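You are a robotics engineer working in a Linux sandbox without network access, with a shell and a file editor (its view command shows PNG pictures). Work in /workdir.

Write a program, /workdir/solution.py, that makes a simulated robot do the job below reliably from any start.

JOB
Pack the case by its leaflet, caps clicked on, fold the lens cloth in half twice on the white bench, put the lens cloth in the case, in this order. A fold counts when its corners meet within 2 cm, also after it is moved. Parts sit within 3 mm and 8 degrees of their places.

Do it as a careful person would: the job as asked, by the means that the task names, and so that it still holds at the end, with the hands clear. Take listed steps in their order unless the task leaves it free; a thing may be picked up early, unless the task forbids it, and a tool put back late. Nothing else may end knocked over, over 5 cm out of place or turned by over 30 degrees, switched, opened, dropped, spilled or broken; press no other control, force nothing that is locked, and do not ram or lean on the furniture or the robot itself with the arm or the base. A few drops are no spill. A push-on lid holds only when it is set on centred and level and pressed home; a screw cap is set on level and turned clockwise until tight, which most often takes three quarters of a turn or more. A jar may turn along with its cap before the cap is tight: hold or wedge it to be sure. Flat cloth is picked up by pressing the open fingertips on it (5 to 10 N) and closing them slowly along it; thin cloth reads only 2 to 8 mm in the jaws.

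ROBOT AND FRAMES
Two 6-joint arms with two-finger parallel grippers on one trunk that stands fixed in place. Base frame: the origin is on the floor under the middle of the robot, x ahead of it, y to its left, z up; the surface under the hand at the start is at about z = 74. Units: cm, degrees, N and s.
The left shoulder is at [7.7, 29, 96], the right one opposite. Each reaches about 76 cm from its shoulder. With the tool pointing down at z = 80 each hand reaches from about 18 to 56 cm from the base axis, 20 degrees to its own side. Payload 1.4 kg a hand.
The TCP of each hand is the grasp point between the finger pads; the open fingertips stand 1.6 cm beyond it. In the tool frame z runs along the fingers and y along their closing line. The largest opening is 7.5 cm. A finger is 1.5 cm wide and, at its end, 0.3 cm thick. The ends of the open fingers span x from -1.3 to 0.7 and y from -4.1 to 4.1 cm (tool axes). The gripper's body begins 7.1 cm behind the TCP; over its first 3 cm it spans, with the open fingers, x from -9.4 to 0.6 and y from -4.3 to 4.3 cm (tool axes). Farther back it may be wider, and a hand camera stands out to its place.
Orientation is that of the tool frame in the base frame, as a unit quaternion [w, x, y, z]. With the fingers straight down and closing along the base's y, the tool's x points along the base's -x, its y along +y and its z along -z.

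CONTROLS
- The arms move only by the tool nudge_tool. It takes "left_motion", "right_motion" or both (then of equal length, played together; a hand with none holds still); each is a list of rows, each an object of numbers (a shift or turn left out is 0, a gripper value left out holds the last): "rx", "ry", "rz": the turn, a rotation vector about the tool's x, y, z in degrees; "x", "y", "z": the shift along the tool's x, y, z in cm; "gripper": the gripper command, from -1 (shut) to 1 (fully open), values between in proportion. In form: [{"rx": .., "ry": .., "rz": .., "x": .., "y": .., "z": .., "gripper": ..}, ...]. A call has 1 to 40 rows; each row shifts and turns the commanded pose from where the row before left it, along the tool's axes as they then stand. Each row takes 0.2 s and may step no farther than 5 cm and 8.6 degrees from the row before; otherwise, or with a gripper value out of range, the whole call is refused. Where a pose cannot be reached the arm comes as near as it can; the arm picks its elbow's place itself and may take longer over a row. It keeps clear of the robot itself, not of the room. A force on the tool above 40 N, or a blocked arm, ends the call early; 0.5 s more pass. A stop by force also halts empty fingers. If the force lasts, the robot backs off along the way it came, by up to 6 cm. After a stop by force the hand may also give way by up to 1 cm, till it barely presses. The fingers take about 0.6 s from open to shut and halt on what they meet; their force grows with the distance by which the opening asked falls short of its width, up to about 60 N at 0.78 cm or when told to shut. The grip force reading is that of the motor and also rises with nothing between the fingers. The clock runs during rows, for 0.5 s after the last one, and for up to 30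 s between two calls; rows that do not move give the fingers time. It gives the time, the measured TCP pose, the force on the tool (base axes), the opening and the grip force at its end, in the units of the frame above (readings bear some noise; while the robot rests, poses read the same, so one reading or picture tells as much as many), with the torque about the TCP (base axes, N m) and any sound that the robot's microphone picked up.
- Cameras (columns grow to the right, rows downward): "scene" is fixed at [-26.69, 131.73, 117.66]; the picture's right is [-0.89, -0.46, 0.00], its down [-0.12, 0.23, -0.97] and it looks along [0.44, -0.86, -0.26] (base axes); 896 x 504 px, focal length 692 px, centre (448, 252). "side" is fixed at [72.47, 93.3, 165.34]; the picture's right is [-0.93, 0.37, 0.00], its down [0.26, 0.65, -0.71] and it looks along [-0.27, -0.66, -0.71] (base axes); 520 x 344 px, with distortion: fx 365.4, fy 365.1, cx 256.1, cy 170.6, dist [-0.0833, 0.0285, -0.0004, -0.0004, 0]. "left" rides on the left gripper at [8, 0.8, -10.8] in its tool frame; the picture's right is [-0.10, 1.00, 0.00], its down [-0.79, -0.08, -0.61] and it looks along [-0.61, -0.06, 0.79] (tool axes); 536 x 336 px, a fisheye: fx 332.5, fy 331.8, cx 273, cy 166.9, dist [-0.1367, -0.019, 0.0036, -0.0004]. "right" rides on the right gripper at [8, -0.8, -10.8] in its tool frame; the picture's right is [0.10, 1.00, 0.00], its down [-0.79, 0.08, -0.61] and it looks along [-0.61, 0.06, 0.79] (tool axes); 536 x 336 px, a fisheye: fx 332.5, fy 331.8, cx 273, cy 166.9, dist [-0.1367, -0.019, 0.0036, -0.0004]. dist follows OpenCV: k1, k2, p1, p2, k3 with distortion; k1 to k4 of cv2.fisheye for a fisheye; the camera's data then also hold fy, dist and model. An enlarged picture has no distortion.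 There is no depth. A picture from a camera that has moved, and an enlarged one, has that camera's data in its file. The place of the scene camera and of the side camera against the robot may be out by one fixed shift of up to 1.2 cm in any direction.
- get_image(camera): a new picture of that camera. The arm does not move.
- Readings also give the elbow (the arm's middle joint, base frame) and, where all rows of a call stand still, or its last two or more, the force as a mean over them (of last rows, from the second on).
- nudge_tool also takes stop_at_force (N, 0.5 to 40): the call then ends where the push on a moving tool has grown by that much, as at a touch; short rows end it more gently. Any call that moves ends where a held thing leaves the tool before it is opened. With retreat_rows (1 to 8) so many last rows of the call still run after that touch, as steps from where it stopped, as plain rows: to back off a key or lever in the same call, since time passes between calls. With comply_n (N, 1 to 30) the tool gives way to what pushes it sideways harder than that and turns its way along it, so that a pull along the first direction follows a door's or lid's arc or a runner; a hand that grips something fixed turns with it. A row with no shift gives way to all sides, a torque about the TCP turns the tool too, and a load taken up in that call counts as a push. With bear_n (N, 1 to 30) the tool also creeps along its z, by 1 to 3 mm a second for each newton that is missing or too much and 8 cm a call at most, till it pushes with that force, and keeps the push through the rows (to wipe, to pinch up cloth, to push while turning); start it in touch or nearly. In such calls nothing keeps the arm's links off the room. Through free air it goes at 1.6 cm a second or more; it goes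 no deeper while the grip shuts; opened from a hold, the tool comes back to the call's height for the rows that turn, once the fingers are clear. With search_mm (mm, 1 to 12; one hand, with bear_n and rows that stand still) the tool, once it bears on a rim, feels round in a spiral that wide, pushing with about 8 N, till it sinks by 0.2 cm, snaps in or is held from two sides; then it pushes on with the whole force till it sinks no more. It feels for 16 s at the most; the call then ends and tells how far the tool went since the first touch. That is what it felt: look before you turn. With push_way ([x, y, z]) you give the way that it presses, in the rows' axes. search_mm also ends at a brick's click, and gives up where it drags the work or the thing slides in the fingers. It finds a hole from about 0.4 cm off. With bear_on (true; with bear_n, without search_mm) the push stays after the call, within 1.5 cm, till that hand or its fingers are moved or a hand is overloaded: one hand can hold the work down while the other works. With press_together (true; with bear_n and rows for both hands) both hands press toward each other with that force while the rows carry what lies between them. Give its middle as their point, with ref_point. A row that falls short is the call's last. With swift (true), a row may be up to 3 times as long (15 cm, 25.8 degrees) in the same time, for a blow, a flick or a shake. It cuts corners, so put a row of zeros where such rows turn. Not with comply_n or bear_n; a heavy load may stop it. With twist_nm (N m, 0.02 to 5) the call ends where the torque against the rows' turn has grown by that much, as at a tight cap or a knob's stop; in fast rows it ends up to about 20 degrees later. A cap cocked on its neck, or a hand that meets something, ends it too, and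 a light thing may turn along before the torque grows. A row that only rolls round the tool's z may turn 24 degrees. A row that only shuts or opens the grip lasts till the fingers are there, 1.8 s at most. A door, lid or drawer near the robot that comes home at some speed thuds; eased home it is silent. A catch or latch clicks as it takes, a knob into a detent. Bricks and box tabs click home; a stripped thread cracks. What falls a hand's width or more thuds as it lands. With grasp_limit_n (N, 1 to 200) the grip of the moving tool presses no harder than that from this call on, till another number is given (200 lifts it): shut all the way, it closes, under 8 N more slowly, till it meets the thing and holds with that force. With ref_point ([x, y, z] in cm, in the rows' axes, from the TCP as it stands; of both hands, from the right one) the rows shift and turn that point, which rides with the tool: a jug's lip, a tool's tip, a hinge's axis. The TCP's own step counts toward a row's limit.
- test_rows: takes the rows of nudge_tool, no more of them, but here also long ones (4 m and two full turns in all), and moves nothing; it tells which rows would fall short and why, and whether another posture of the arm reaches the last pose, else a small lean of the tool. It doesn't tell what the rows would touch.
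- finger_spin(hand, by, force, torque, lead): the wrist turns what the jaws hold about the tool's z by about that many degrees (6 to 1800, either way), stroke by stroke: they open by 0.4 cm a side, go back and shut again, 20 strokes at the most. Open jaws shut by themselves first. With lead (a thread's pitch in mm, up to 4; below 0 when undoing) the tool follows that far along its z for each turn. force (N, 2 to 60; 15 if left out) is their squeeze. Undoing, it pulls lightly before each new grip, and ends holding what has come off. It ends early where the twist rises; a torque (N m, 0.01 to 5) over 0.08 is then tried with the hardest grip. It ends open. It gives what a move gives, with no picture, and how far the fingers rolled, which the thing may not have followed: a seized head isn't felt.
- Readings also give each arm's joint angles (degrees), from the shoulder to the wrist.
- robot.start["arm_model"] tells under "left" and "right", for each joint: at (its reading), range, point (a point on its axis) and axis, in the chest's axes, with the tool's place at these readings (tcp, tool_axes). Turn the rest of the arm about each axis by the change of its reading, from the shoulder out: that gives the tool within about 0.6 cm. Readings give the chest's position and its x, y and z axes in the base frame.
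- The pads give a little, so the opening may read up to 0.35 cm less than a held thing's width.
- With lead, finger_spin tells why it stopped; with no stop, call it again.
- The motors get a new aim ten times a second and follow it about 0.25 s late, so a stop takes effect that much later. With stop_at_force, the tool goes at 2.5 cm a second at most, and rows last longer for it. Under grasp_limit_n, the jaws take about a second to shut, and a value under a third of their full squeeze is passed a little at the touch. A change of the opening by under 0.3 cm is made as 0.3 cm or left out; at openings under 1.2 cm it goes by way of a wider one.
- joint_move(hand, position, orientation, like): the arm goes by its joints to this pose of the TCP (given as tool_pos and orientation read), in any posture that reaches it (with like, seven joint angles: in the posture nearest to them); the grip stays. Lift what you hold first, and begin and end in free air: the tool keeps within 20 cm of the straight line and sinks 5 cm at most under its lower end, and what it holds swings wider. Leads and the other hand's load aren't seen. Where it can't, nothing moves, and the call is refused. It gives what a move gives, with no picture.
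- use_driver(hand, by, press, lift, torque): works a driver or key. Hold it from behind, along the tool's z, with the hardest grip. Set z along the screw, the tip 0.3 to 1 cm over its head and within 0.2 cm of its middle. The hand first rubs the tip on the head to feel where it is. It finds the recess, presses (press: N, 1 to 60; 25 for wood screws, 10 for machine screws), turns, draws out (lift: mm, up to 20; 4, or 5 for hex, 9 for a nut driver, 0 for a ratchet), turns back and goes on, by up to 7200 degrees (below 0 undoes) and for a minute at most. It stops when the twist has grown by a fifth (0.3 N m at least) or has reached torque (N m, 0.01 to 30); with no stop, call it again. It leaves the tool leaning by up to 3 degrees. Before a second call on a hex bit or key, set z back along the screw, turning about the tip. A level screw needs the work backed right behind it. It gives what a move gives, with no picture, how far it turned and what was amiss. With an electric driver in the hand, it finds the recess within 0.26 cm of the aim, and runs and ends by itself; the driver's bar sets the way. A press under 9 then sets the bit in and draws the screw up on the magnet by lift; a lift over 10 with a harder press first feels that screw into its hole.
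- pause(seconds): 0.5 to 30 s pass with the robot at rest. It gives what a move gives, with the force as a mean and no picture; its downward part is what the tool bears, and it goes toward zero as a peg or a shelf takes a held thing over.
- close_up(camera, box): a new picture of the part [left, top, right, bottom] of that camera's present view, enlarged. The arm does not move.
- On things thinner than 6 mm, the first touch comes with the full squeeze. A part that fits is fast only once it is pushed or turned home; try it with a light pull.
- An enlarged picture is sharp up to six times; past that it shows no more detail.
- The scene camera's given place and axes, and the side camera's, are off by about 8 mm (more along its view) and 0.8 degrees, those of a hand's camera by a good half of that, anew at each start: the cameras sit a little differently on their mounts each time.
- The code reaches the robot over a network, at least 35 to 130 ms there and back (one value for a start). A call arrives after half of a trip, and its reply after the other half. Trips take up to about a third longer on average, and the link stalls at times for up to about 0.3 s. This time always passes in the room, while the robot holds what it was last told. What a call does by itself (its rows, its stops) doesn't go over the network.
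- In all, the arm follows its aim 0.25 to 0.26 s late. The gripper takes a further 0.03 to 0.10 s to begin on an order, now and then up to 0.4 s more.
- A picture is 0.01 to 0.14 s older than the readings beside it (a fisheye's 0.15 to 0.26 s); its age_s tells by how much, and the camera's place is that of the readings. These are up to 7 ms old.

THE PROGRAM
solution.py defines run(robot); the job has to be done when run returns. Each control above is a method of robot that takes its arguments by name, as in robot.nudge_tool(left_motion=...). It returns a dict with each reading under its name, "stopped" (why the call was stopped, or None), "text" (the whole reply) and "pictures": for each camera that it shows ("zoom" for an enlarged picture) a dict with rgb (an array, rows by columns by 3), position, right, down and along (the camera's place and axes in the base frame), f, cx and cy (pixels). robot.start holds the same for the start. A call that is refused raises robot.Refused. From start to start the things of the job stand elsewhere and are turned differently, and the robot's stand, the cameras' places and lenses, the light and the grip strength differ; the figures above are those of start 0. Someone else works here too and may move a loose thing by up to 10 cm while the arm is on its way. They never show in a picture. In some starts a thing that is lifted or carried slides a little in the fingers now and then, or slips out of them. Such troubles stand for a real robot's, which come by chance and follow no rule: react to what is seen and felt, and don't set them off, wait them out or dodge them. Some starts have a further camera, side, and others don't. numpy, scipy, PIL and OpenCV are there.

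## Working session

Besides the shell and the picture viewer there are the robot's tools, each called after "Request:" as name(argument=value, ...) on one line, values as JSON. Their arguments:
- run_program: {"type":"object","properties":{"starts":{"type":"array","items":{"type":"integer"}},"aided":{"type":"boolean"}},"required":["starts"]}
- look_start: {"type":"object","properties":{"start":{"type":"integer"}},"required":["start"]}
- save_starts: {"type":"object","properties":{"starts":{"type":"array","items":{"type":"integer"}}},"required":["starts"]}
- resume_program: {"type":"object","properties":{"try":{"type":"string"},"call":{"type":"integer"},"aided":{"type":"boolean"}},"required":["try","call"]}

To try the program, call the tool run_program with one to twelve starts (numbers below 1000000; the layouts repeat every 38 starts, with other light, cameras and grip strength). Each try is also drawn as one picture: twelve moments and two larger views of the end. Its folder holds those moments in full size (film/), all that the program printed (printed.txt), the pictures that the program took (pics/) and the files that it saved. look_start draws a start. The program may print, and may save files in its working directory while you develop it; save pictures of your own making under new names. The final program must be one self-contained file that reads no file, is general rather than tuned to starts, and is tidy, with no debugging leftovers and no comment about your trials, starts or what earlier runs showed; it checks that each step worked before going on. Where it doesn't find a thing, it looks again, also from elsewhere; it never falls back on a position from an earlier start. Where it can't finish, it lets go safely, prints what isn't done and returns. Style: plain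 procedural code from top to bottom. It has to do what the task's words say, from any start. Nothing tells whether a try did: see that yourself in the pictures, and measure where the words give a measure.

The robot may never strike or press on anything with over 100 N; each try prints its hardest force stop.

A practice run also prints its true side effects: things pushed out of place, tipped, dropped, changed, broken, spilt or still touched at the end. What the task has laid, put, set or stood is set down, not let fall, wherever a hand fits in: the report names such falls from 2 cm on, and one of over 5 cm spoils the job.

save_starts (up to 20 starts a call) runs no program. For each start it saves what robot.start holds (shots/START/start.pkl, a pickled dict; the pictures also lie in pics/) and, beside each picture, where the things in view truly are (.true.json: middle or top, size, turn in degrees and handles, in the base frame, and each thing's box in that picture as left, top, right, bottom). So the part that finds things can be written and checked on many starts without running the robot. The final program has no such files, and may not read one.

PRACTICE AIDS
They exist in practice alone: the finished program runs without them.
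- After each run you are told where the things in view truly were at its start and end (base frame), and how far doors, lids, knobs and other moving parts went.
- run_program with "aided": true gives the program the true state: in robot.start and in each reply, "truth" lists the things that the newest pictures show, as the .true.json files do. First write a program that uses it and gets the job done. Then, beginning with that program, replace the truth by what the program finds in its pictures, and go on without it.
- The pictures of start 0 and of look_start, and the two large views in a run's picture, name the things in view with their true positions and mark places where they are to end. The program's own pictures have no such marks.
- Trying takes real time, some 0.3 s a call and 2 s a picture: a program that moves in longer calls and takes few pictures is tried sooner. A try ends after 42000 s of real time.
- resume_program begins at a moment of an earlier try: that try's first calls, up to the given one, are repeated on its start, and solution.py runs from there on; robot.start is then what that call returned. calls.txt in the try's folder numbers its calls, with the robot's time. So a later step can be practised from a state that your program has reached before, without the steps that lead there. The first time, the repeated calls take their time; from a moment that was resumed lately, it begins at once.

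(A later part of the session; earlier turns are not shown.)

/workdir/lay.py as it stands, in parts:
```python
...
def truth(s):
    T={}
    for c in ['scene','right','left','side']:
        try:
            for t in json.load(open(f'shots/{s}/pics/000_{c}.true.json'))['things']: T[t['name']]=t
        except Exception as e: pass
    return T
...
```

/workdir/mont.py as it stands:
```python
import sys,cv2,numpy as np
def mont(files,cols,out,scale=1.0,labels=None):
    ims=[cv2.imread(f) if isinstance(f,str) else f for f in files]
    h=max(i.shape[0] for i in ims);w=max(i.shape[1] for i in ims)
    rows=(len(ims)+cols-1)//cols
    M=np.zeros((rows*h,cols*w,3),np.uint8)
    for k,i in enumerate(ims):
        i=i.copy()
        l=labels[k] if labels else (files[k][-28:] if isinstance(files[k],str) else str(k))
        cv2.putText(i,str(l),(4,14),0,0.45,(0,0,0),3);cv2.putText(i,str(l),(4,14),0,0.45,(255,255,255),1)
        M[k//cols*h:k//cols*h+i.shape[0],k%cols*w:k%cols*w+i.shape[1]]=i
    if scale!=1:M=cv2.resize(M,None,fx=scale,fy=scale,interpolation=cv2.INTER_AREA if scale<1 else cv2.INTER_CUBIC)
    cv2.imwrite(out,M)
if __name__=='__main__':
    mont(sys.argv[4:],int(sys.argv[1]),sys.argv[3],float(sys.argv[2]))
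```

View /workdir/v/a.png

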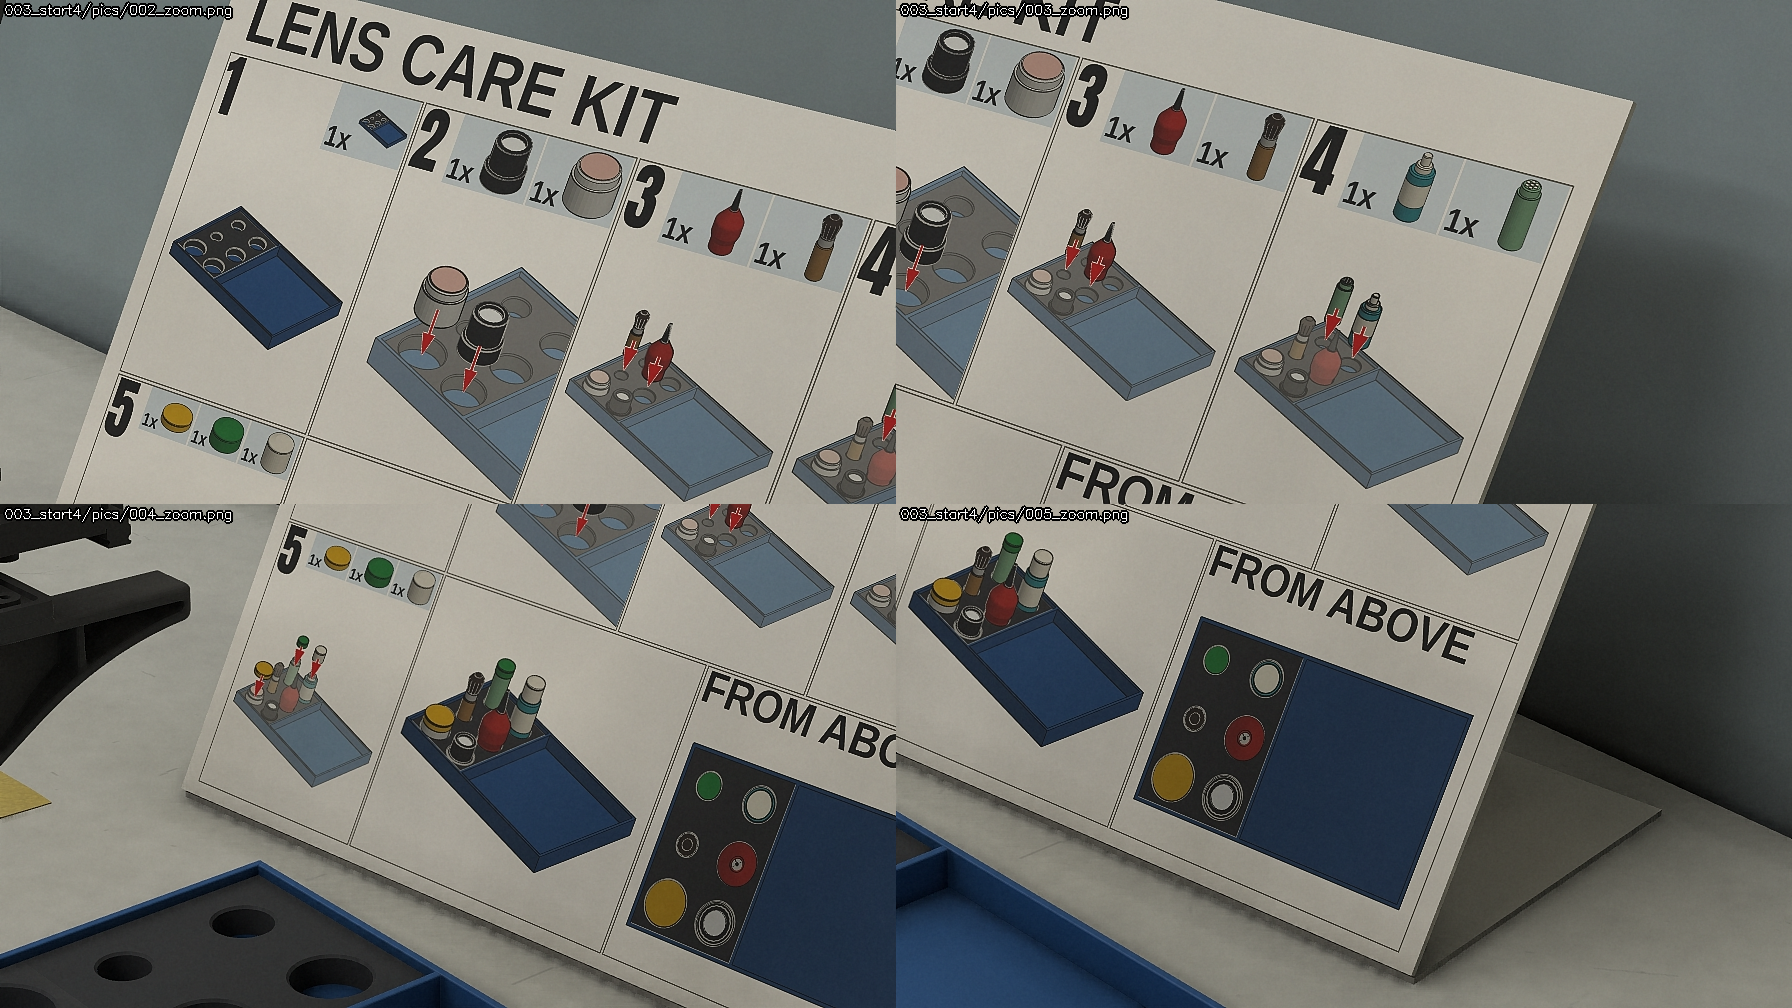

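View /workdir/v/b.png

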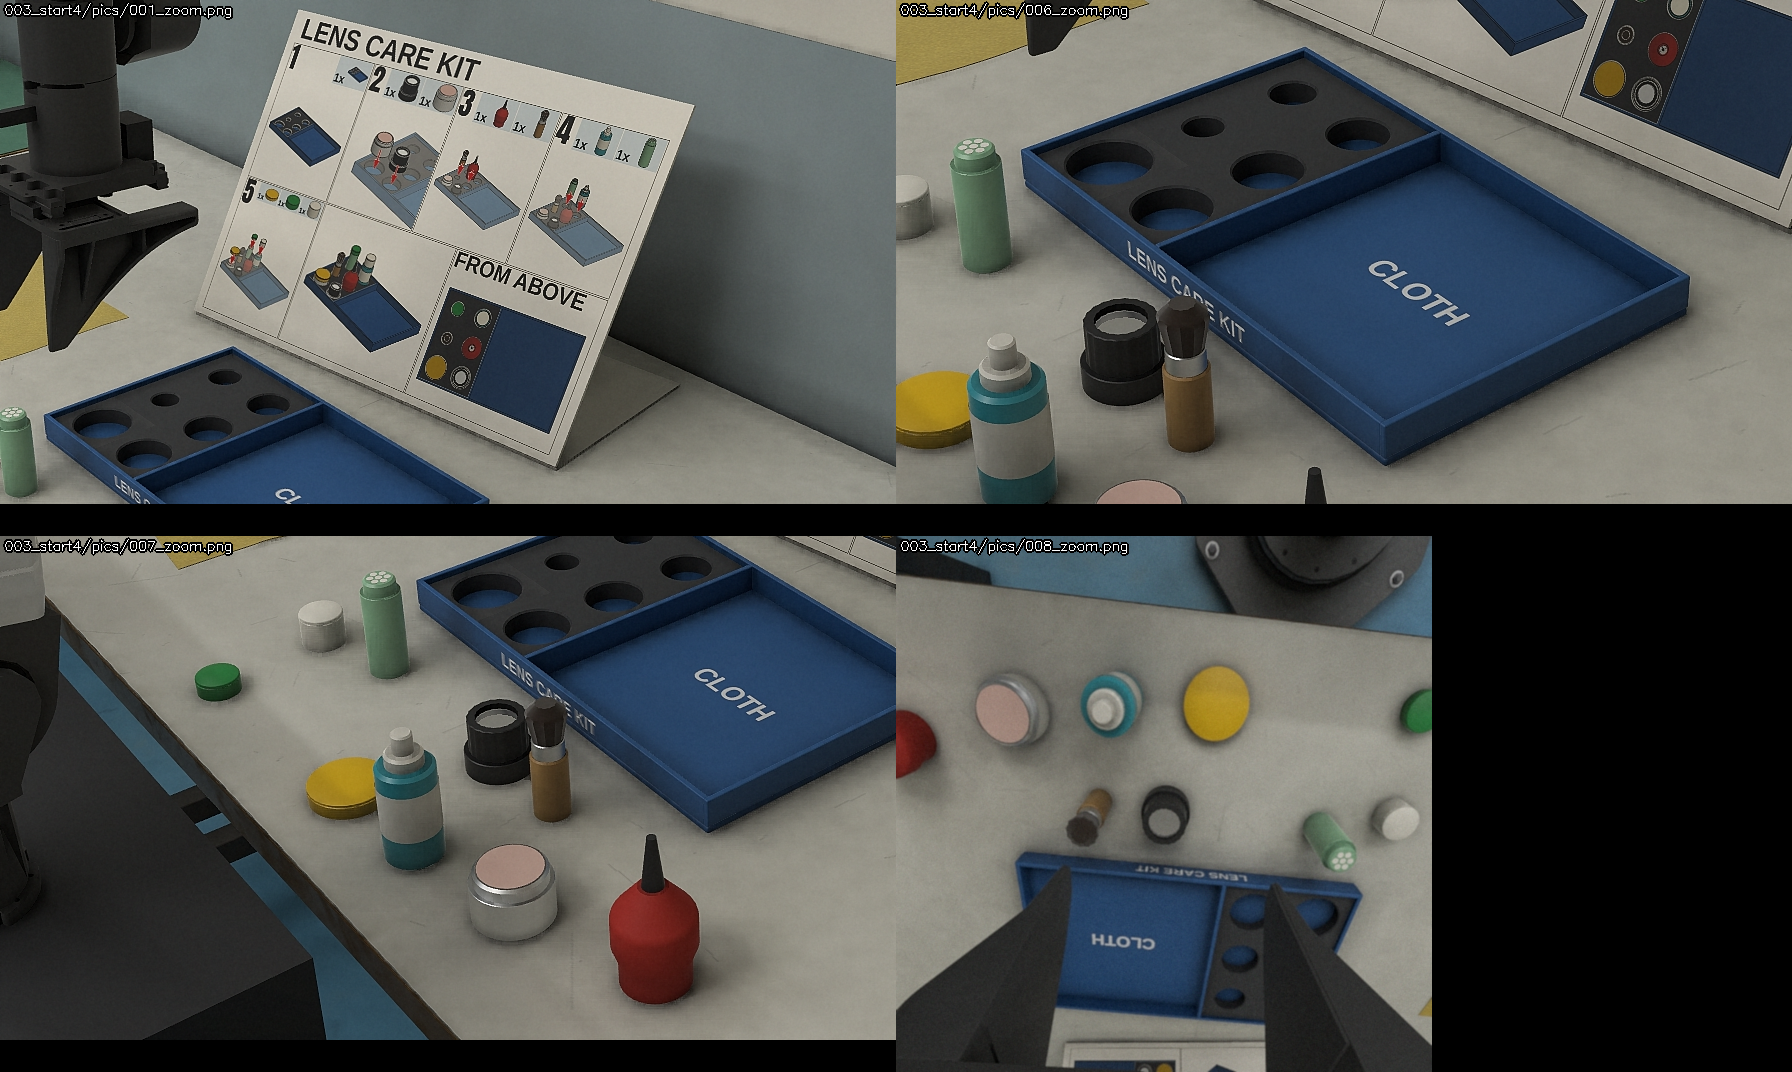

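```bash
cd /workdir; cat > t1.py <<'E'
import pickle,cv2,numpy as np
from mont import mont
from lay import truth
ims=[]
for s in range(38):
    d=pickle.load(open(f'shots/{s}/start.pkl','rb'));p=d['pictures']['scene']
    T=truth(s);c=np.array(T['blue case']['centre'])+[10,0,7]
    v=c-p['position'];z=v@p['along'];u=p['cx']+p['f']*(v@p['right'])/z;w=p['cy']+p['f']*(v@p['down'])/z
    k=p['f']/z*30
    M=np.array([[160/k,0,160-u*160/k],[0,160/k,120-w*160/k]])
    ims.append(cv2.warpAffine(p['rgb'][...,::-1].copy(),M,(320,260),flags=cv2.INTER_CUBIC))
    print(s,list(d['pictures']),d['pictures']['scene']['position'],{c:(d['pictures'][c]['f'],d['pictures'][c]['rgb'].shape,d['pictures'][c].get('model')) for c in d['pictures']})
mont(ims,6,'v/a.png')
E
python3 t1.py
```

```text
0 ['scene', 'right', 'left', 'side'] [-26.69 131.73 117.66] {'scene': (692.4, (504, 896, 3), None), 'right': (332.5, (336, 536, 3), 'fisheye'), 'left': (332.5, (336, 536, 3), 'fisheye'), 'side': (365.4, (344, 520, 3), 'radial')}
1 ['scene', 'right', 'left', 'side'] [  -3.79 -133.04  117.62] {'scene': (692.4, (504, 896, 3), None), 'right': (332.5, (336, 536, 3), 'fisheye'), 'left': (332.5, (336, 536, 3), 'fisheye'), 'side': (378.4, (344, 520, 3), 'radial')}
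2 ['scene', 'right', 'left', 'side'] [   3.67 -106.08  113.49] {'scene': (632.2, (504, 896, 3), None), 'right': (332.5, (336, 536, 3), 'fisheye'), 'left': (332.5, (336, 536, 3), 'fisheye'), 'side': (432.7, (344, 520, 3), 'radial')}
3 ['scene', 'right', 'left', 'side'] [ -7.7  103.56 116.82] {'scene': (631.3, (504, 896, 3), None), 'right': (332.5, (336, 536, 3), 'fisheye'), 'left': (332.5, (336, 536, 3), 'fisheye'), 'side': (432.7, (344, 520, 3), 'radial')}
4 ['scene', 'right', 'left', 'side'] [ -4.79 -96.5  136.46] {'scene': (692.4, (504, 896, 3), None), 'right': (332.5, (336, 536, 3), 'fisheye'), 'left': (332.5, (336, 536, 3), 'fisheye'), 'side': (408.7, (344, 520, 3), 'radial')}
5 ['scene', 'right', 'left', 'side'] [ -6.96  99.29 133.75] {'scene': (562.0, (504, 896, 3), None), 'right': (332.5, (336, 536, 3), 'fisheye'), 'left': (332.5, (336, 536, 3), 'fisheye'), 'side': (432.7, (344, 520, 3), 'radial')}
6 ['scene', 'right', 'left', 'side'] [ -9.34  96.57 112.15] {'scene': (679.4, (504, 896, 3), None), 'right': (332.5, (336, 536, 3), 'fisheye'), 'left': (332.5, (336, 536, 3), 'fisheye'), 'side': (432.7, (344, 520, 3), 'radial')}
7 ['scene', 'right', 'left', 'side'] [  -0.31 -107.55  132.28] {'scene': (637.1, (504, 896, 3), None), 'right': (332.5, (336, 536, 3), 'fisheye'), 'left': (332.5, (336, 536, 3), 'fisheye'), 'side': (365.4, (344, 520, 3), 'radial')}
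8 ['scene', 'right', 'left', 'side'] [-14.1  141.84 127.15] {'scene': (692.4, (504, 896, 3), None), 'right': (332.5, (336, 536, 3), 'fisheye'), 'left': (332.5, (336, 536, 3), 'fisheye'), 'side': (406.4, (344, 520, 3), 'radial')}
9 ['scene', 'right', 'left', 'side'] [   2.89 -105.01  112.01] {'scene': (692.4, (504, 896, 3), None), 'right': (332.5, (336, 536, 3), 'fisheye'), 'left': (332.5, (336, 536, 3), 'fisheye'), 'side': (359.8, (344, 520, 3), 'radial')}
10 ['scene', 'right', 'left', 'side'] [  16.69 -134.54  123.56] {'scene': (692.4, (504, 896, 3), None), 'right': (332.5, (336, 536, 3), 'fisheye'), 'left': (332.5, (336, 536, 3), 'fisheye'), 'side': (432.7, (344, 520, 3), 'radial')}
11 ['scene', 'right', 'left', 'side'] [ -56.2  -157.57  150.86] {'scene': (692.4, (504, 896, 3), None), 'right': (332.5, (336, 536, 3), 'fisheye'), 'left': (332.5, (336, 536, 3), 'fisheye'), 'side': (384.0, (344, 520, 3), 'radial')}
12 ['scene', 'right', 'left', 'side'] [  -0.29 -100.82  109.3 ] {'scene': (692.4, (504, 896, 3), None), 'right': (332.5, (336, 536, 3), 'fisheye'), 'left': (332.5, (336, 536, 3), 'fisheye'), 'side': (367.1, (344, 520, 3), 'radial')}
13 ['scene', 'right', 'left', 'side'] [ -2.87 100.51 136.43] {'scene': (532.7, (504, 896, 3), None), 'right': (332.5, (336, 536, 3), 'fisheye'), 'left': (332.5, (336, 536, 3), 'fisheye'), 'side': (333.8, (344, 520, 3), 'radial')}
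14 ['scene', 'right', 'left', 'side'] [ -37.77 -106.54  137.16] {'scene': (692.4, (504, 896, 3), None), 'right': (332.5, (336, 536, 3), 'fisheye'), 'left': (332.5, (336, 536, 3), 'fisheye'), 'side': (363.2, (344, 520, 3), 'radial')}
15 ['scene', 'right', 'left', 'side'] [ -8.52  99.47 111.67] {'scene': (692.4, (504, 896, 3), None), 'right': (332.5, (336, 536, 3), 'fisheye'), 'left': (332.5, (336, 536, 3), 'fisheye'), 'side': (387.4, (344, 520, 3), 'radial')}
16 ['scene', 'right', 'left', 'side'] [  15.39 -114.59  125.5 ] {'scene': (635.3, (504, 896, 3), None), 'right': (332.5, (336, 536, 3), 'fisheye'), 'left': (332.5, (336, 536, 3), 'fisheye'), 'side': (404.8, (344, 520, 3), 'radial')}
17 ['scene', 'right', 'left', 'side'] [  10.77 -139.67  137.25] {'scene': (692.4, (504, 896, 3), None), 'right': (332.5, (336, 536, 3), 'fisheye'), 'left': (332.5, (336, 536, 3), 'fisheye'), 'side': (354.5, (344, 520, 3), 'radial')}
18 ['scene', 'right', 'left', 'side'] [ 12.31 107.49 106.69] {'scene': (692.4, (504, 896, 3), None), 'right': (332.5, (336, 536, 3), 'fisheye'), 'left': (332.5, (336, 536, 3), 'fisheye'), 'side': (432.7, (344, 520, 3), 'radial')}
19 ['scene', 'right', 'left', 'side'] [   0.15 -102.04  132.67] {'scene': (646.5, (504, 896, 3), None), 'right': (332.5, (336, 536, 3), 'fisheye'), 'left': (332.5, (336, 536, 3), 'fisheye'), 'side': (432.7, (344, 520, 3), 'radial')}
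20 ['scene', 'right', 'left', 'side'] [  37.13 -110.92  132.21] {'scene': (629.6, (504, 896, 3), None), 'right': (332.5, (336, 536, 3), 'fisheye'), 'left': (332.5, (336, 536, 3), 'fisheye'), 'side': (432.7, (344, 520, 3), 'radial')}
21 ['scene', 'right', 'left', 'side'] [   8.74 -108.45  130.5 ] {'scene': (643.3, (504, 896, 3), None), 'right': (332.5, (336, 536, 3), 'fisheye'), 'left': (332.5, (336, 536, 3), 'fisheye'), 'side': (432.7, (344, 520, 3), 'radial')}
22 ['scene', 'right', 'left', 'side'] [   3.19 -149.95  121.94] {'scene': (692.4, (504, 896, 3), None), 'right': (332.5, (336, 536, 3), 'fisheye'), 'left': (332.5, (336, 536, 3), 'fisheye'), 'side': (432.7, (344, 520, 3), 'radial')}
23 ['scene', 'right', 'left', 'side'] [ -5.17 102.61 121.29] {'scene': (615.2, (504, 896, 3), None), 'right': (332.5, (336, 536, 3), 'fisheye'), 'left': (332.5, (336, 536, 3), 'fisheye'), 'side': (405.1, (344, 520, 3), 'radial')}
24 ['scene', 'right', 'left', 'side'] [ 31.7  119.8  124.62] {'scene': (692.4, (504, 896, 3), None), 'right': (332.5, (336, 536, 3), 'fisheye'), 'left': (332.5, (336, 536, 3), 'fisheye'), 'side': (432.7, (344, 520, 3), 'radial')}
25 ['scene', 'right', 'left', 'side'] [-23.77 127.8  126.82] {'scene': (692.4, (504, 896, 3), None), 'right': (332.5, (336, 536, 3), 'fisheye'), 'left': (332.5, (336, 536, 3), 'fisheye'), 'side': (320.4, (344, 520, 3), 'radial')}
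26 ['scene', 'right', 'left', 'side'] [ -14.82 -142.98  147.69] {'scene': (692.4, (504, 896, 3), None), 'right': (332.5, (336, 536, 3), 'fisheye'), 'left': (332.5, (336, 536, 3), 'fisheye'), 'side': (432.7, (344, 520, 3), 'radial')}
27 ['scene', 'right', 'left', 'side'] [  -0.85 -128.74  135.14] {'scene': (692.4, (504, 896, 3), None), 'right': (332.5, (336, 536, 3), 'fisheye'), 'left': (332.5, (336, 536, 3), 'fisheye'), 'side': (313.1, (344, 520, 3), 'radial')}
28 ['scene', 'right', 'left', 'side'] [  22.95 -114.1   137.07] {'scene': (664.6, (504, 896, 3), None), 'right': (332.5, (336, 536, 3), 'fisheye'), 'left': (332.5, (336, 536, 3), 'fisheye'), 'side': (432.7, (344, 520, 3), 'radial')}
29 ['scene', 'right', 'left', 'side'] [ 15.78 122.42 108.67] {'scene': (692.4, (504, 896, 3), None), 'right': (332.5, (336, 536, 3), 'fisheye'), 'left': (332.5, (336, 536, 3), 'fisheye'), 'side': (416.2, (344, 520, 3), 'radial')}
30 ['scene', 'right', 'left', 'side'] [   6.71 -117.53  113.2 ] {'scene': (614.7, (504, 896, 3), None), 'right': (332.5, (336, 536, 3), 'fisheye'), 'left': (332.5, (336, 536, 3), 'fisheye'), 'side': (432.7, (344, 520, 3), 'radial')}
31 ['scene', 'right', 'left', 'side'] [   0.64 -106.23  133.96] {'scene': (667.5, (504, 896, 3), None), 'right': (332.5, (336, 536, 3), 'fisheye'), 'left': (332.5, (336, 536, 3), 'fisheye'), 'side': (344.1, (344, 520, 3), 'radial')}
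32 ['scene', 'right', 'left', 'side'] [ -35.69 -162.88  131.38] {'scene': (692.4, (504, 896, 3), None), 'right': (332.5, (336, 536, 3), 'fisheye'), 'left': (332.5, (336, 536, 3), 'fisheye'), 'side': (338.3, (344, 520, 3), 'radial')}
33 ['scene', 'right', 'left', 'side'] [   2.51 -106.88  125.52] {'scene': (692.4, (504, 896, 3), None), 'right': (332.5, (336, 536, 3), 'fisheye'), 'left': (332.5, (336, 536, 3), 'fisheye'), 'side': (353.1, (344, 520, 3), 'radial')}
34 ['scene', 'right', 'left', 'side'] [ -4.2   96.26 122.13] {'scene': (601.5, (504, 896, 3), None), 'right': (332.5, (336, 536, 3), 'fisheye'), 'left': (332.5, (336, 536, 3), 'fisheye'), 'side': (373.3, (344, 520, 3), 'radial')}
35 ['scene', 'right', 'left', 'side'] [   7.29 -112.39  107.05] {'scene': (620.1, (504, 896, 3), None), 'right': (332.5, (336, 536, 3), 'fisheye'), 'left': (332.5, (336, 536, 3), 'fisheye'), 'side': (406.6, (344, 520, 3), 'radial')}
36 ['scene', 'right', 'left', 'side'] [ -8.73 -97.37 126.58] {'scene': (692.4, (504, 896, 3), None), 'right': (332.5, (336, 536, 3), 'fisheye'), 'left': (332.5, (336, 536, 3), 'fisheye'), 'side': (342.0, (344, 520, 3), 'radial')}
37 ['scene', 'right', 'left', 'side'] [  15.69 -118.55  114.48] {'scene': (628.7, (504, 896, 3), None), 'right': (332.5, (336, 536, 3), 'fisheye'), 'left': (332.5, (336, 536, 3), 'fisheye'), 'side': (432.7, (344, 520, 3), 'radial')}
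```

View /workdir/v/a.png

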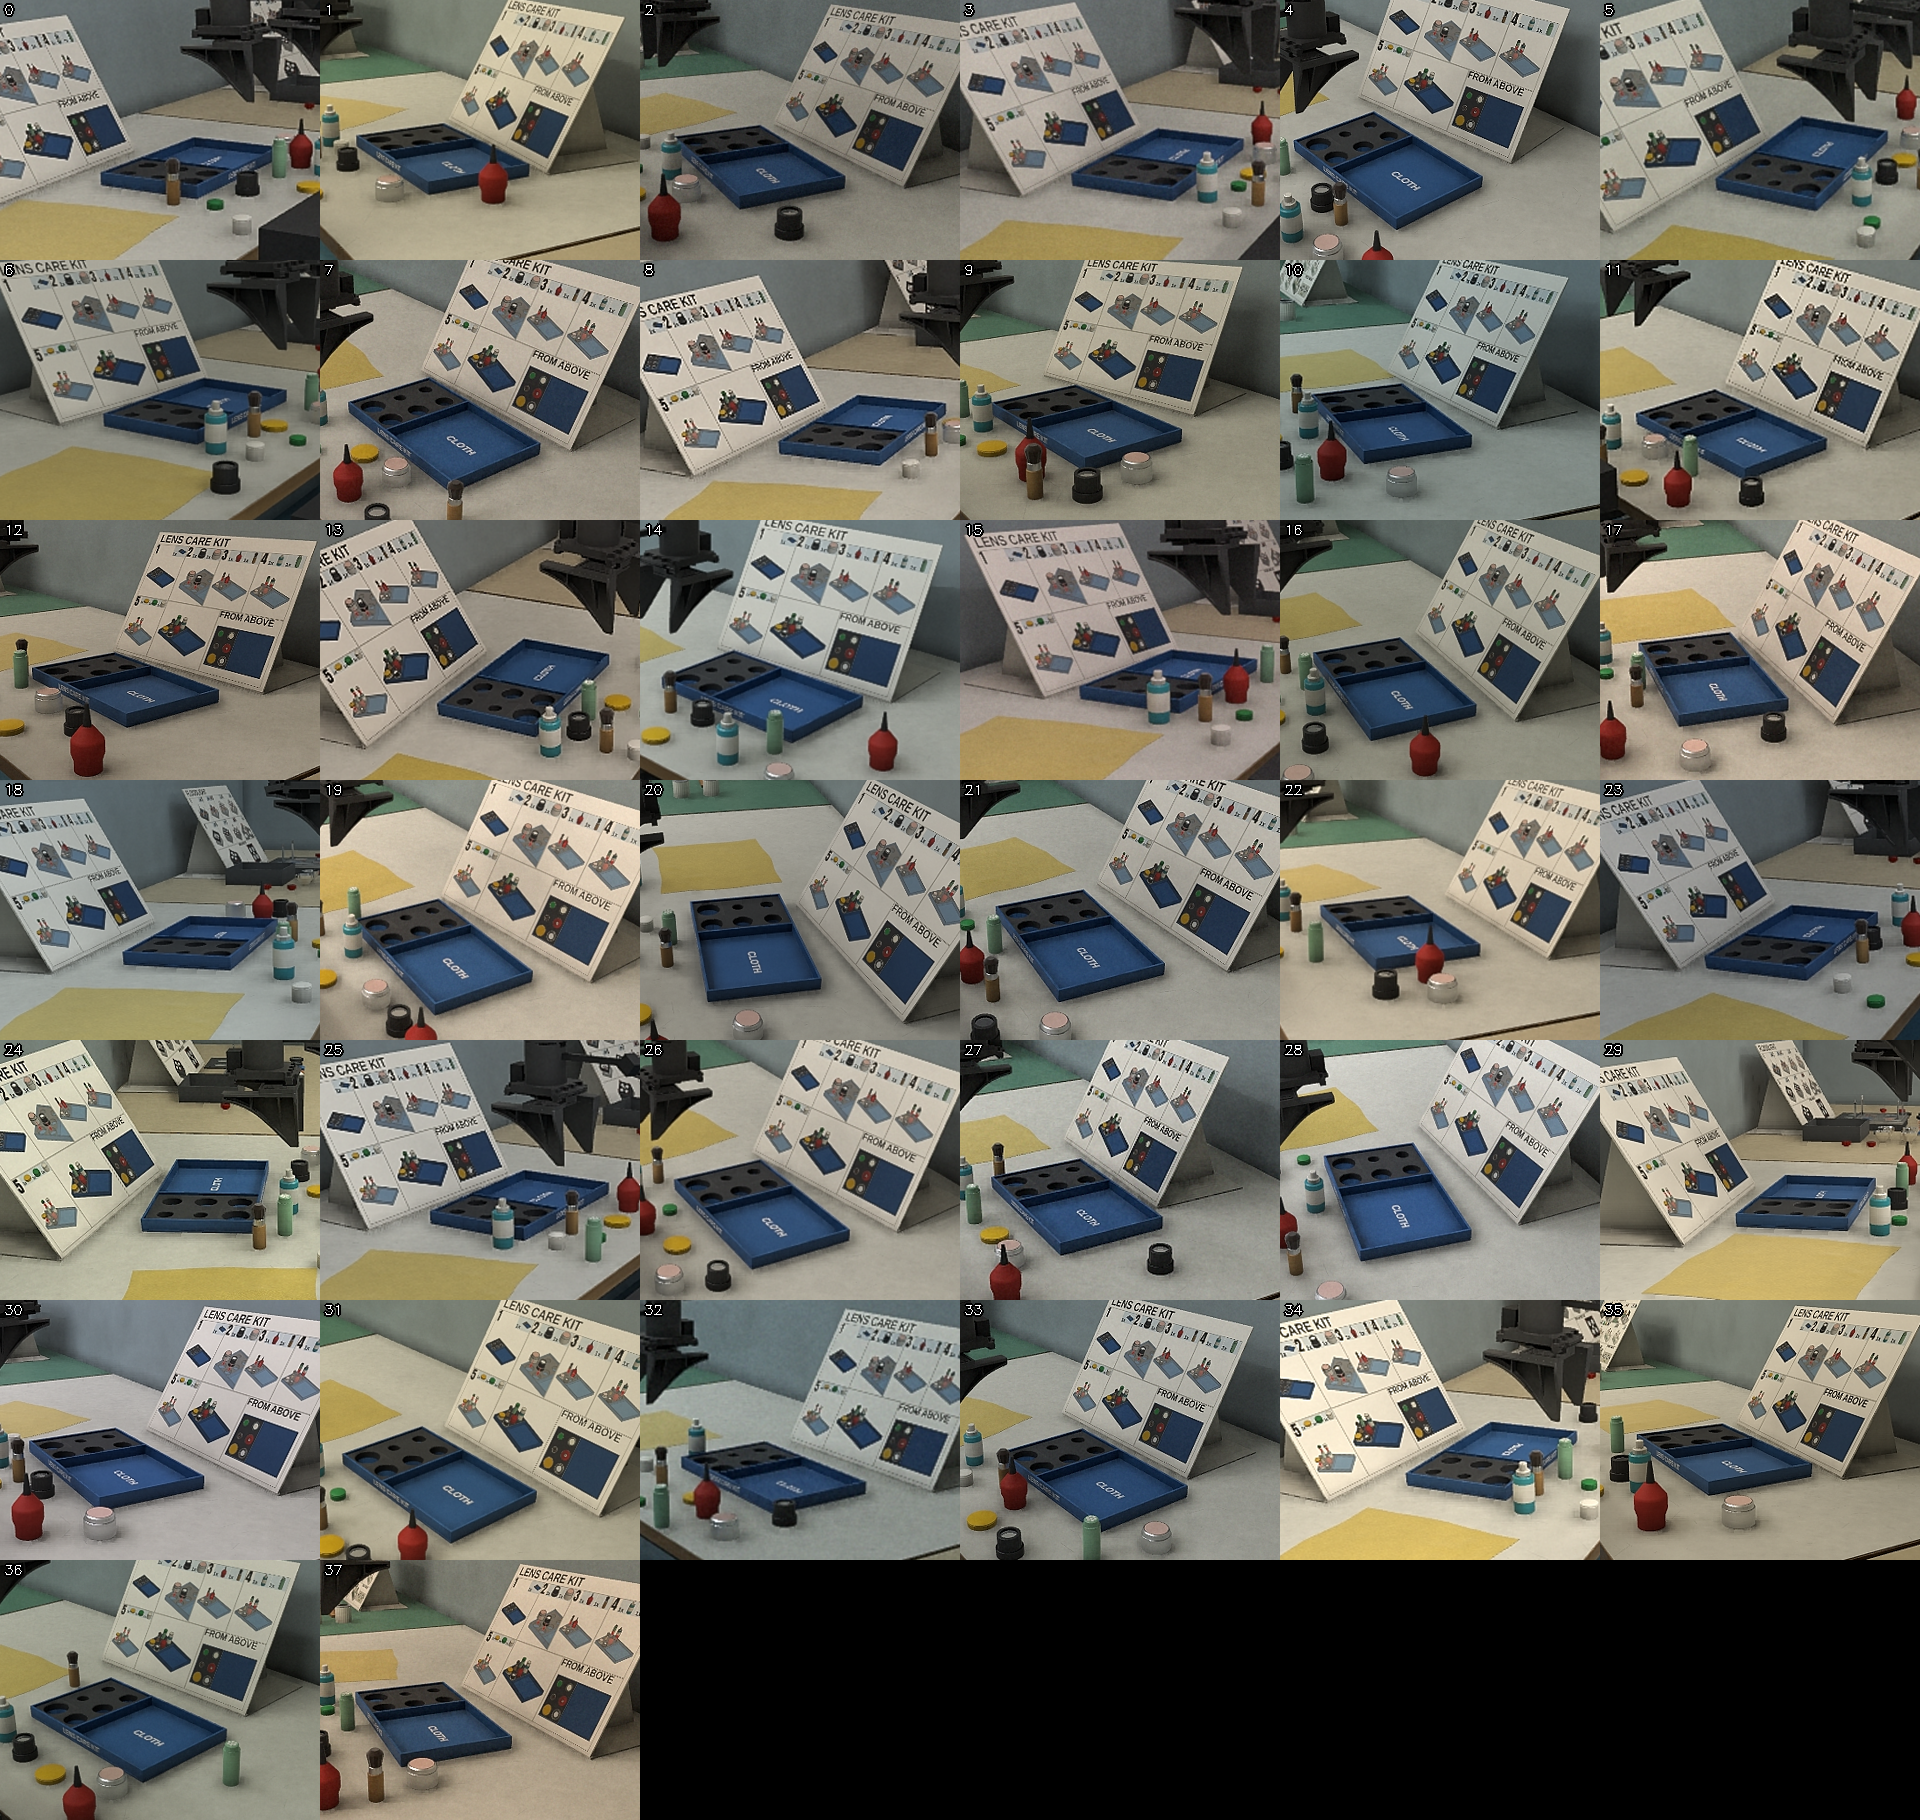

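```bash
cd /workdir; cat > t2.py <<'E'
import pickle,numpy as np
from scipy.spatial.transform import Rotation as Ro
np.set_printoptions(precision=3,suppress=True)
for s in [0,3,8]:
  d=pickle.load(open(f'shots/{s}/start.pkl','rb'))
  for side in ['left','right']:
    m=d['arm_model'][side]
    P=np.array(m['point']);A=np.array(m['axis']);at=np.array(m['at'])
    def fk(q):
        R=np.eye(3);t=np.zeros(3);pts=[];ax=[]
        for i in range(7):
            pts.append(R@P[i]+t);ax.append(R@A[i])
            if i==2: continue
            r=Ro.from_rotvec(A[i]/np.linalg.norm(A[i])*np.radians(q[i]-at[i])).as_matrix()
            t=R@(P[i]-r@P[i])+t;R=R@r
        return np.array(pts),np.array(ax),R@m['tcp']+t,R@np.array(m['tool_axes']).T
    pts,ax,p,R=fk([0,0,0,90,0,90,0])
    if s==0 or side=='left':print(s,side,at,'\n',np.c_[pts,ax],'\n',p,'\n',R)
E
python3 t2.py
cat > solution.py <<'E'
import numpy as np, json, time
def run(robot):
    def n(**k):
        t=time.time();r=robot.nudge_tool(**k);print('---',str(k)[:150],'real',round(time.time()-t,2),list(r.get('pictures',{})));print(r['text']);return r
    n(right_motion=[{}])
    n(right_motion=[{}])
    n(right_motion=[{'x':-2.5}]*4)
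    n(right_motion=[{}])
    n(right_motion=[{'x':0.1}])
    n(right_motion=[{'x':0.1}])
    n(right_motion=[{'x':0.1}])
    n(right_motion=[{'x':0.1}])
    n(right_motion=[{'x':0.1}])
    r=n(right_motion=[{'x':2.5}]*4)
    print(r.keys())
    r=robot.test_rows(right_motion=[{'x':-40}]);print(r)
    r=robot.pause(seconds=0.5);print(r.keys())
    print([a for a in dir(robot) if not a.startswith('_')])
E
```

```text
0 left [30.07 13.61  0.   94.14 71.45 89.32 29.82] 
 [[ 6.    30.    -4.09   0.     0.    -1.   ]
 [ 7.998 30.001 -0.    -0.     1.     0.   ]
 [ 7.998 30.001 -0.     0.     0.     0.   ]
 [ 8.005 29.997 26.403 -0.     1.    -0.   ]
 [32.494 30.001 32.405 -0.     1.    -0.   ]
 [39.9   30.003 36.356  0.    -0.     1.   ]
 [43.425 30.003 32.402 -1.     0.     0.   ]] 
 [56.531 30.    28.002] 
 [[ 0.  0.  1.]
 [ 0.  1. -0.]
 [-1.  0. -0.]]
0 right [30.41 14.24  0.   93.52 71.99 89.43 30.11] 
 [[  6.    -30.     -4.09    0.      0.      1.   ]
 [  7.995 -30.      0.     -0.      1.      0.   ]
 [  7.995 -30.      0.      0.      0.      0.   ]
 [  7.995 -29.997  26.401  -0.      1.     -0.   ]
 [ 32.496 -29.994  32.401  -0.      1.     -0.   ]
 [ 39.894 -30.002  36.353   0.      0.     -1.   ]
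 [ 43.427 -30.001  32.404   1.      0.      0.   ]] 
 [ 56.523 -29.999  28.002] 
 [[ 0. -0.  1.]
 [-0.  1.  0.]
 [-1. -0.  0.]]
3 left [40.12  8.67  0.   89.76 80.79 90.41 39.88] 
 [[ 6.    30.    -4.09   0.     0.    -1.   ]
 [ 8.001 29.999  0.     0.     1.     0.   ]
 [ 8.001 29.999  0.     0.     0.     0.   ]
 [ 8.002 29.993 26.402  0.     1.     0.   ]
 [32.504 29.999 32.399  0.     1.    -0.   ]
 [39.898 30.001 36.351  0.     0.     1.   ]
 [43.435 30.004 32.394 -1.     0.     0.   ]] 
 [56.53  29.999 27.997] 
 [[-0. -0.  1.]
 [-0.  1. -0.]
 [-1. -0. -0.]]
8 left [31.75 16.62  0.   90.44 74.09 89.53 31.31] 
 [[ 6.    30.    -4.09   0.     0.    -1.   ]
 [ 7.998 30.002  0.     0.     1.     0.   ]
 [ 7.998 30.002  0.     0.     0.     0.   ]
 [ 8.    29.996 26.404  0.     1.    -0.   ]
 [32.499 29.995 32.394  0.     1.     0.   ]
 [39.891 29.999 36.351  0.    -0.     1.   ]
 [43.421 29.995 32.396 -1.     0.     0.   ]] 
 [56.528 29.992 27.995] 
 [[-0.  0.  1.]
 [-0.  1. -0.]
 [-1. -0. -0.]]
```

Request:
run_program(starts=[4])

```text
start 4: the program ran to its end; ended at 10 s after 12 calls; force stops 0; side effects: none; picture: runs/004_start4/film.png
truly, at the start (base frame, cm): polish tin middle [31.2, -34.3, 75.6], turned -82.0 degrees; eye loupe middle [37.9, -22.4, 75.8], turned -93.0 degrees; lens brush middle [37.7, -28.2, 77.8], turned 51.0 degrees; dust blower middle [34.0, -43.2, 78.6], turned 106.0 degrees; swab tube middle [38.0, -8.8, 77.5], turned -84.0 degrees; lens cleaner middle [29.7, -26.4, 78.1], turned -116.0 degrees; cleaner cap middle [36.3, -3.0, 75.3], turned 171.0 degrees; swab cap middle [28.4, -4.0, 74.7], turned -64.0 degrees; polish cap middle [29.4, -19.3, 74.6], turned -78.0 degrees; lens cloth middle [47.6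, 25.7, 74.0], its own corners [[33.2, 40.5, 74.1], [32.8, 12.4, 74.1], [61.1, 11.4, 74.1], [61.6, 39.5, 74.1]], 100% lying open; white bench top [59.0, -1.5, 74.0], turned -90.0 degrees; case top [53.0, -25.9, 74.5], turned -90.0 degrees; blue case middle [53.0, -19.5, 75.2], turned -90.0 degrees
truly, at the end (base frame, cm): polish tin middle [31.2, -34.3, 75.6], turned -82.0 degrees; eye loupe middle [37.9, -22.4, 75.8], turned -93.0 degrees; lens brush middle [37.7, -28.2, 77.8], turned 51.0 degrees; dust blower middle [34.0, -43.2, 78.6], turned 106.0 degrees; swab tube middle [38.0, -8.8, 77.5], turned -84.0 degrees; lens cleaner middle [29.7, -26.4, 78.1], turned -116.0 degrees; cleaner cap middle [36.3, -3.0, 75.3], turned 171.0 degrees; swab cap middle [28.4, -4.0, 74.7], turned -64.0 degrees; polish cap middle [29.4, -19.3, 74.6], turned -78.0 degrees; lens cloth middle [47.6, 25.7, 74.0], its own corners [[33.2, 40.5, 74.1], [32.8, 12.4, 74.1], [61.1, 11.4, 74.1], [61.6, 39.5, 74.1]], 100% lying open; white bench top [59.0, -1.5, 74.0], turned -90.0 degrees; case top [53.0, -25.9, 74.5], turned -90.0 degrees; blue case middle [53.0, -19.5, 75.2], turned -90.0 degrees
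004, 0.002, 1.0, 0.007]
right_wrist_force: [8.1, 1.4, 2.4]
right_moment: [-0.02, 0.0, -0.05]
right_width: 7.52
right_gripper_force: 0.1
right_joint angles: [12.1, 34.9, 0.0, 63.8, 80.6, 89.3, 12.3]
right_elbow: [22.7, -26.4, 117.59]
right joints allow a turn about the tool's z of: [110.0, -130.0]
chest position: [-0.01, -0.0, 95.99]
chest axes: [[1.0, 0.0, 0.0], [0.0, 1.0, 0.0], [0.0, 0.0, 1.0]]
--- {'right_motion': [{'x': 2.5}, {'x': 2.5}, {'x': 2.5}, {'x': 2.5}]} real 0.7 []
time_s: 9.2
left_tool_pos: [27.3, 3.76, 95.88]
left_orientation: [0.009, 0.003, 1.0, -0.003]
left_wrist_force: [-0.1, -0.4, 0.1]
left_moment: [0.0, -0.03, 0.0]
left_width: 7.52
left_gripper_force: 0.1
left_joint angles: [45.9, 20.2, 0.0, 85.4, 73.4, 90.6, 45.6]
left_elbow: [13.7, 22.01, 120.81]
right_tool_pos: [32.95, -21.14, 95.79]
right_orientation: [-0.002, -0.001, 1.0, 0.006]
right_wrist_force: [7.5, 2.2, 2.7]
right_moment: [-0.02, 0.11, 0.01]
right_width: 7.52
right_gripper_force: 0.1
right_joint angles: [15.5, 11.9, 0.0, 96.5, 71.6, 89.3, 15.3]
right_elbow: [13.19, -28.0, 121.79]
right joints allow a turn about the tool's z of: [100.0, -140.0]
chest position: [-0.01, -0.0, 95.99]
chest axes: [[1.0, 0.0, 0.0], [0.0, 1.0, 0.0], [0.0, 0.0, 1.0]]
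dict_keys(['stopped', 'text', 'time_s', 'left_tool_pos', 'left_orientation', 'left_wrist_force', 'left_moment', 'left_width', 'left_gripper_force', 'left_joint angles', 'left_elbow', 'right_tool_pos', 'right_orientation', 'right_wrist_force', 'right_moment', 'right_width', 'right_gripper_force', 'right_joint angles', 'right_elbow', "right joints allow a turn about the tool's z of", 'chest position', 'chest axes', 'pictures'])
{'stopped': None, 'text': 'right hand would fall short: row 1 (row 1: joint 4 at its end (1 is at the shoulder); short by 26.2 cm and 0.0 degrees; no clear posture reaches the last pose from here)', 'right hand would fall short': 'row 1 (row 1: joint 4 at its end (1 is at the shoulder); short by 26.2 cm and 0.0 degrees; no clear posture reaches the last pose from here)', 'pictures': {}}
dict_keys(['stopped', 'text', 'time_s', 'left_tool_pos', 'left_orientation', 'left_wrist_force', 'left_mean force', 'left_moment', 'left_width', 'left_gripper_force', 'left_joint angles', 'left_elbow', 'right_tool_pos', 'right_orientation', 'right_wrist_force', 'right_mean force', 'right_moment', 'right_width', 'right_gripper_force', 'right_joint angles', 'right_elbow', 'chest position', 'chest axes', 'pictures'])
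['Refused', 'start']
```

```bash
cd /workdir; grep -E "^---|^right_tool|^right_ori|^right_wrist|^right_joint|^time|mean" runs/004_start4/printed.txt
```

```text
--- {'right_motion': [{}]} real 0.49 []
time_s: 0.8
left_mean force: [0.26, 0.15, 0.27]
right_tool_pos: [33.57, -21.01, 95.82]
right_orientation: [0.008, 0.0, 1.0, 0.009]
right_wrist_force: [-0.4, -0.5, 0.5]
right_mean force: [0.16, -0.1, 0.1]
right_joint angles: [15.4, 12.3, 0.0, 95.8, 70.8, 89.3, 15.4]
--- {'right_motion': [{}]} real 0.48 []
time_s: 1.6
left_mean force: [0.02, 0.1, -0.3]
right_tool_pos: [33.57, -21.01, 95.82]
right_orientation: [0.008, 0.0, 1.0, 0.009]
right_wrist_force: [-0.2, 0.9, 1.0]
right_mean force: [-0.05, -0.18, -0.36]
right_joint angles: [15.4, 12.3, 0.0, 95.8, 70.8, 89.3, 15.4]
--- {'right_motion': [{'x': -2.5}, {'x': -2.5}, {'x': -2.5}, {'x': -2.5}]} real 0.79 []
time_s: 3.0
right_tool_pos: [43.63, -20.78, 96.2]
right_orientation: [0.016, 0.002, 1.0, 0.009]
right_wrist_force: [-10.1, -2.0, -3.1]
right_joint angles: [12.1, 34.9, 0.0, 62.7, 80.4, 89.3, 12.3]
--- {'right_motion': [{}]} real 0.44 []
time_s: 3.8
left_mean force: [-0.2, 0.3, -0.19]
right_tool_pos: [43.66, -20.77, 96.21]
right_orientation: [0.016, 0.002, 1.0, 0.009]
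right_wrist_force: [-6.7, -1.4, -2.4]
right_mean force: [-6.6, -0.84, -2.42]
right_joint angles: [12.1, 34.9, 0.0, 62.7, 80.3, 89.3, 12.3]
--- {'right_motion': [{'x': 0.1}]} real 0.44 []
time_s: 4.6
right_tool_pos: [43.69, -20.77, 96.27]
right_orientation: [0.017, 0.001, 1.0, 0.01]
right_wrist_force: [0.8, 0.5, 1.2]
right_joint angles: [12.1, 34.9, 0.0, 62.6, 80.4, 89.3, 12.3]
--- {'right_motion': [{'x': 0.1}]} real 0.44 []
time_s: 5.4
right_tool_pos: [43.68, -20.78, 96.27]
right_orientation: [0.017, 0.002, 1.0, 0.01]
right_wrist_force: [1.2, 0.7, 0.7]
right_joint angles: [12.1, 34.9, 0.0, 62.5, 80.5, 89.3, 12.3]
--- {'right_motion': [{'x': 0.1}]} real 0.6 []
time_s: 6.2
right_tool_pos: [43.5, -20.8, 96.1]
right_orientation: [0.012, 0.002, 1.0, 0.009]
right_wrist_force: [2.7, 0.9, 1.1]
right_joint angles: [12.1, 34.9, 0.0, 62.9, 80.5, 89.3, 12.3]
--- {'right_motion': [{'x': 0.1}]} real 0.4 []
time_s: 7.0
right_tool_pos: [43.45, -20.81, 96.05]
right_orientation: [0.011, 0.002, 1.0, 0.009]
right_wrist_force: [3.5, 1.0, 1.5]
right_joint angles: [12.1, 34.9, 0.0, 63.1, 80.5, 89.3, 12.3]
--- {'right_motion': [{'x': 0.1}]} real 0.41 []
time_s: 7.8
right_tool_pos: [43.14, -20.88, 95.77]
right_orientation: [0.004, 0.002, 1.0, 0.007]
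right_wrist_force: [8.1, 1.4, 2.4]
right_joint angles: [12.1, 34.9, 0.0, 63.8, 80.6, 89.3, 12.3]
--- {'right_motion': [{'x': 2.5}, {'x': 2.5}, {'x': 2.5}, {'x': 2.5}]} real 0.7 []
time_s: 9.2
right_tool_pos: [32.95, -21.14, 95.79]
right_orientation: [-0.002, -0.001, 1.0, 0.006]
right_wrist_force: [7.5, 2.2, 2.7]
right_joint angles: [15.5, 11.9, 0.0, 96.5, 71.6, 89.3, 15.3]
dict_keys(['stopped', 'text', 'time_s', 'left_tool_pos', 'left_orientation', 'left_wrist_force', 'left_mean force', 'left_moment', 'left_width', 'left_gripper_force', 'left_joint angles', 'left_elbow', 'right_tool_pos', 'right_orientation', 'right_wrist_force', 'right_mean force', 'right_moment', 'right_width', 'right_gripper_force', 'right_joint angles', 'right_elbow', 'chest position', 'chest axes', 'pictures'])
```

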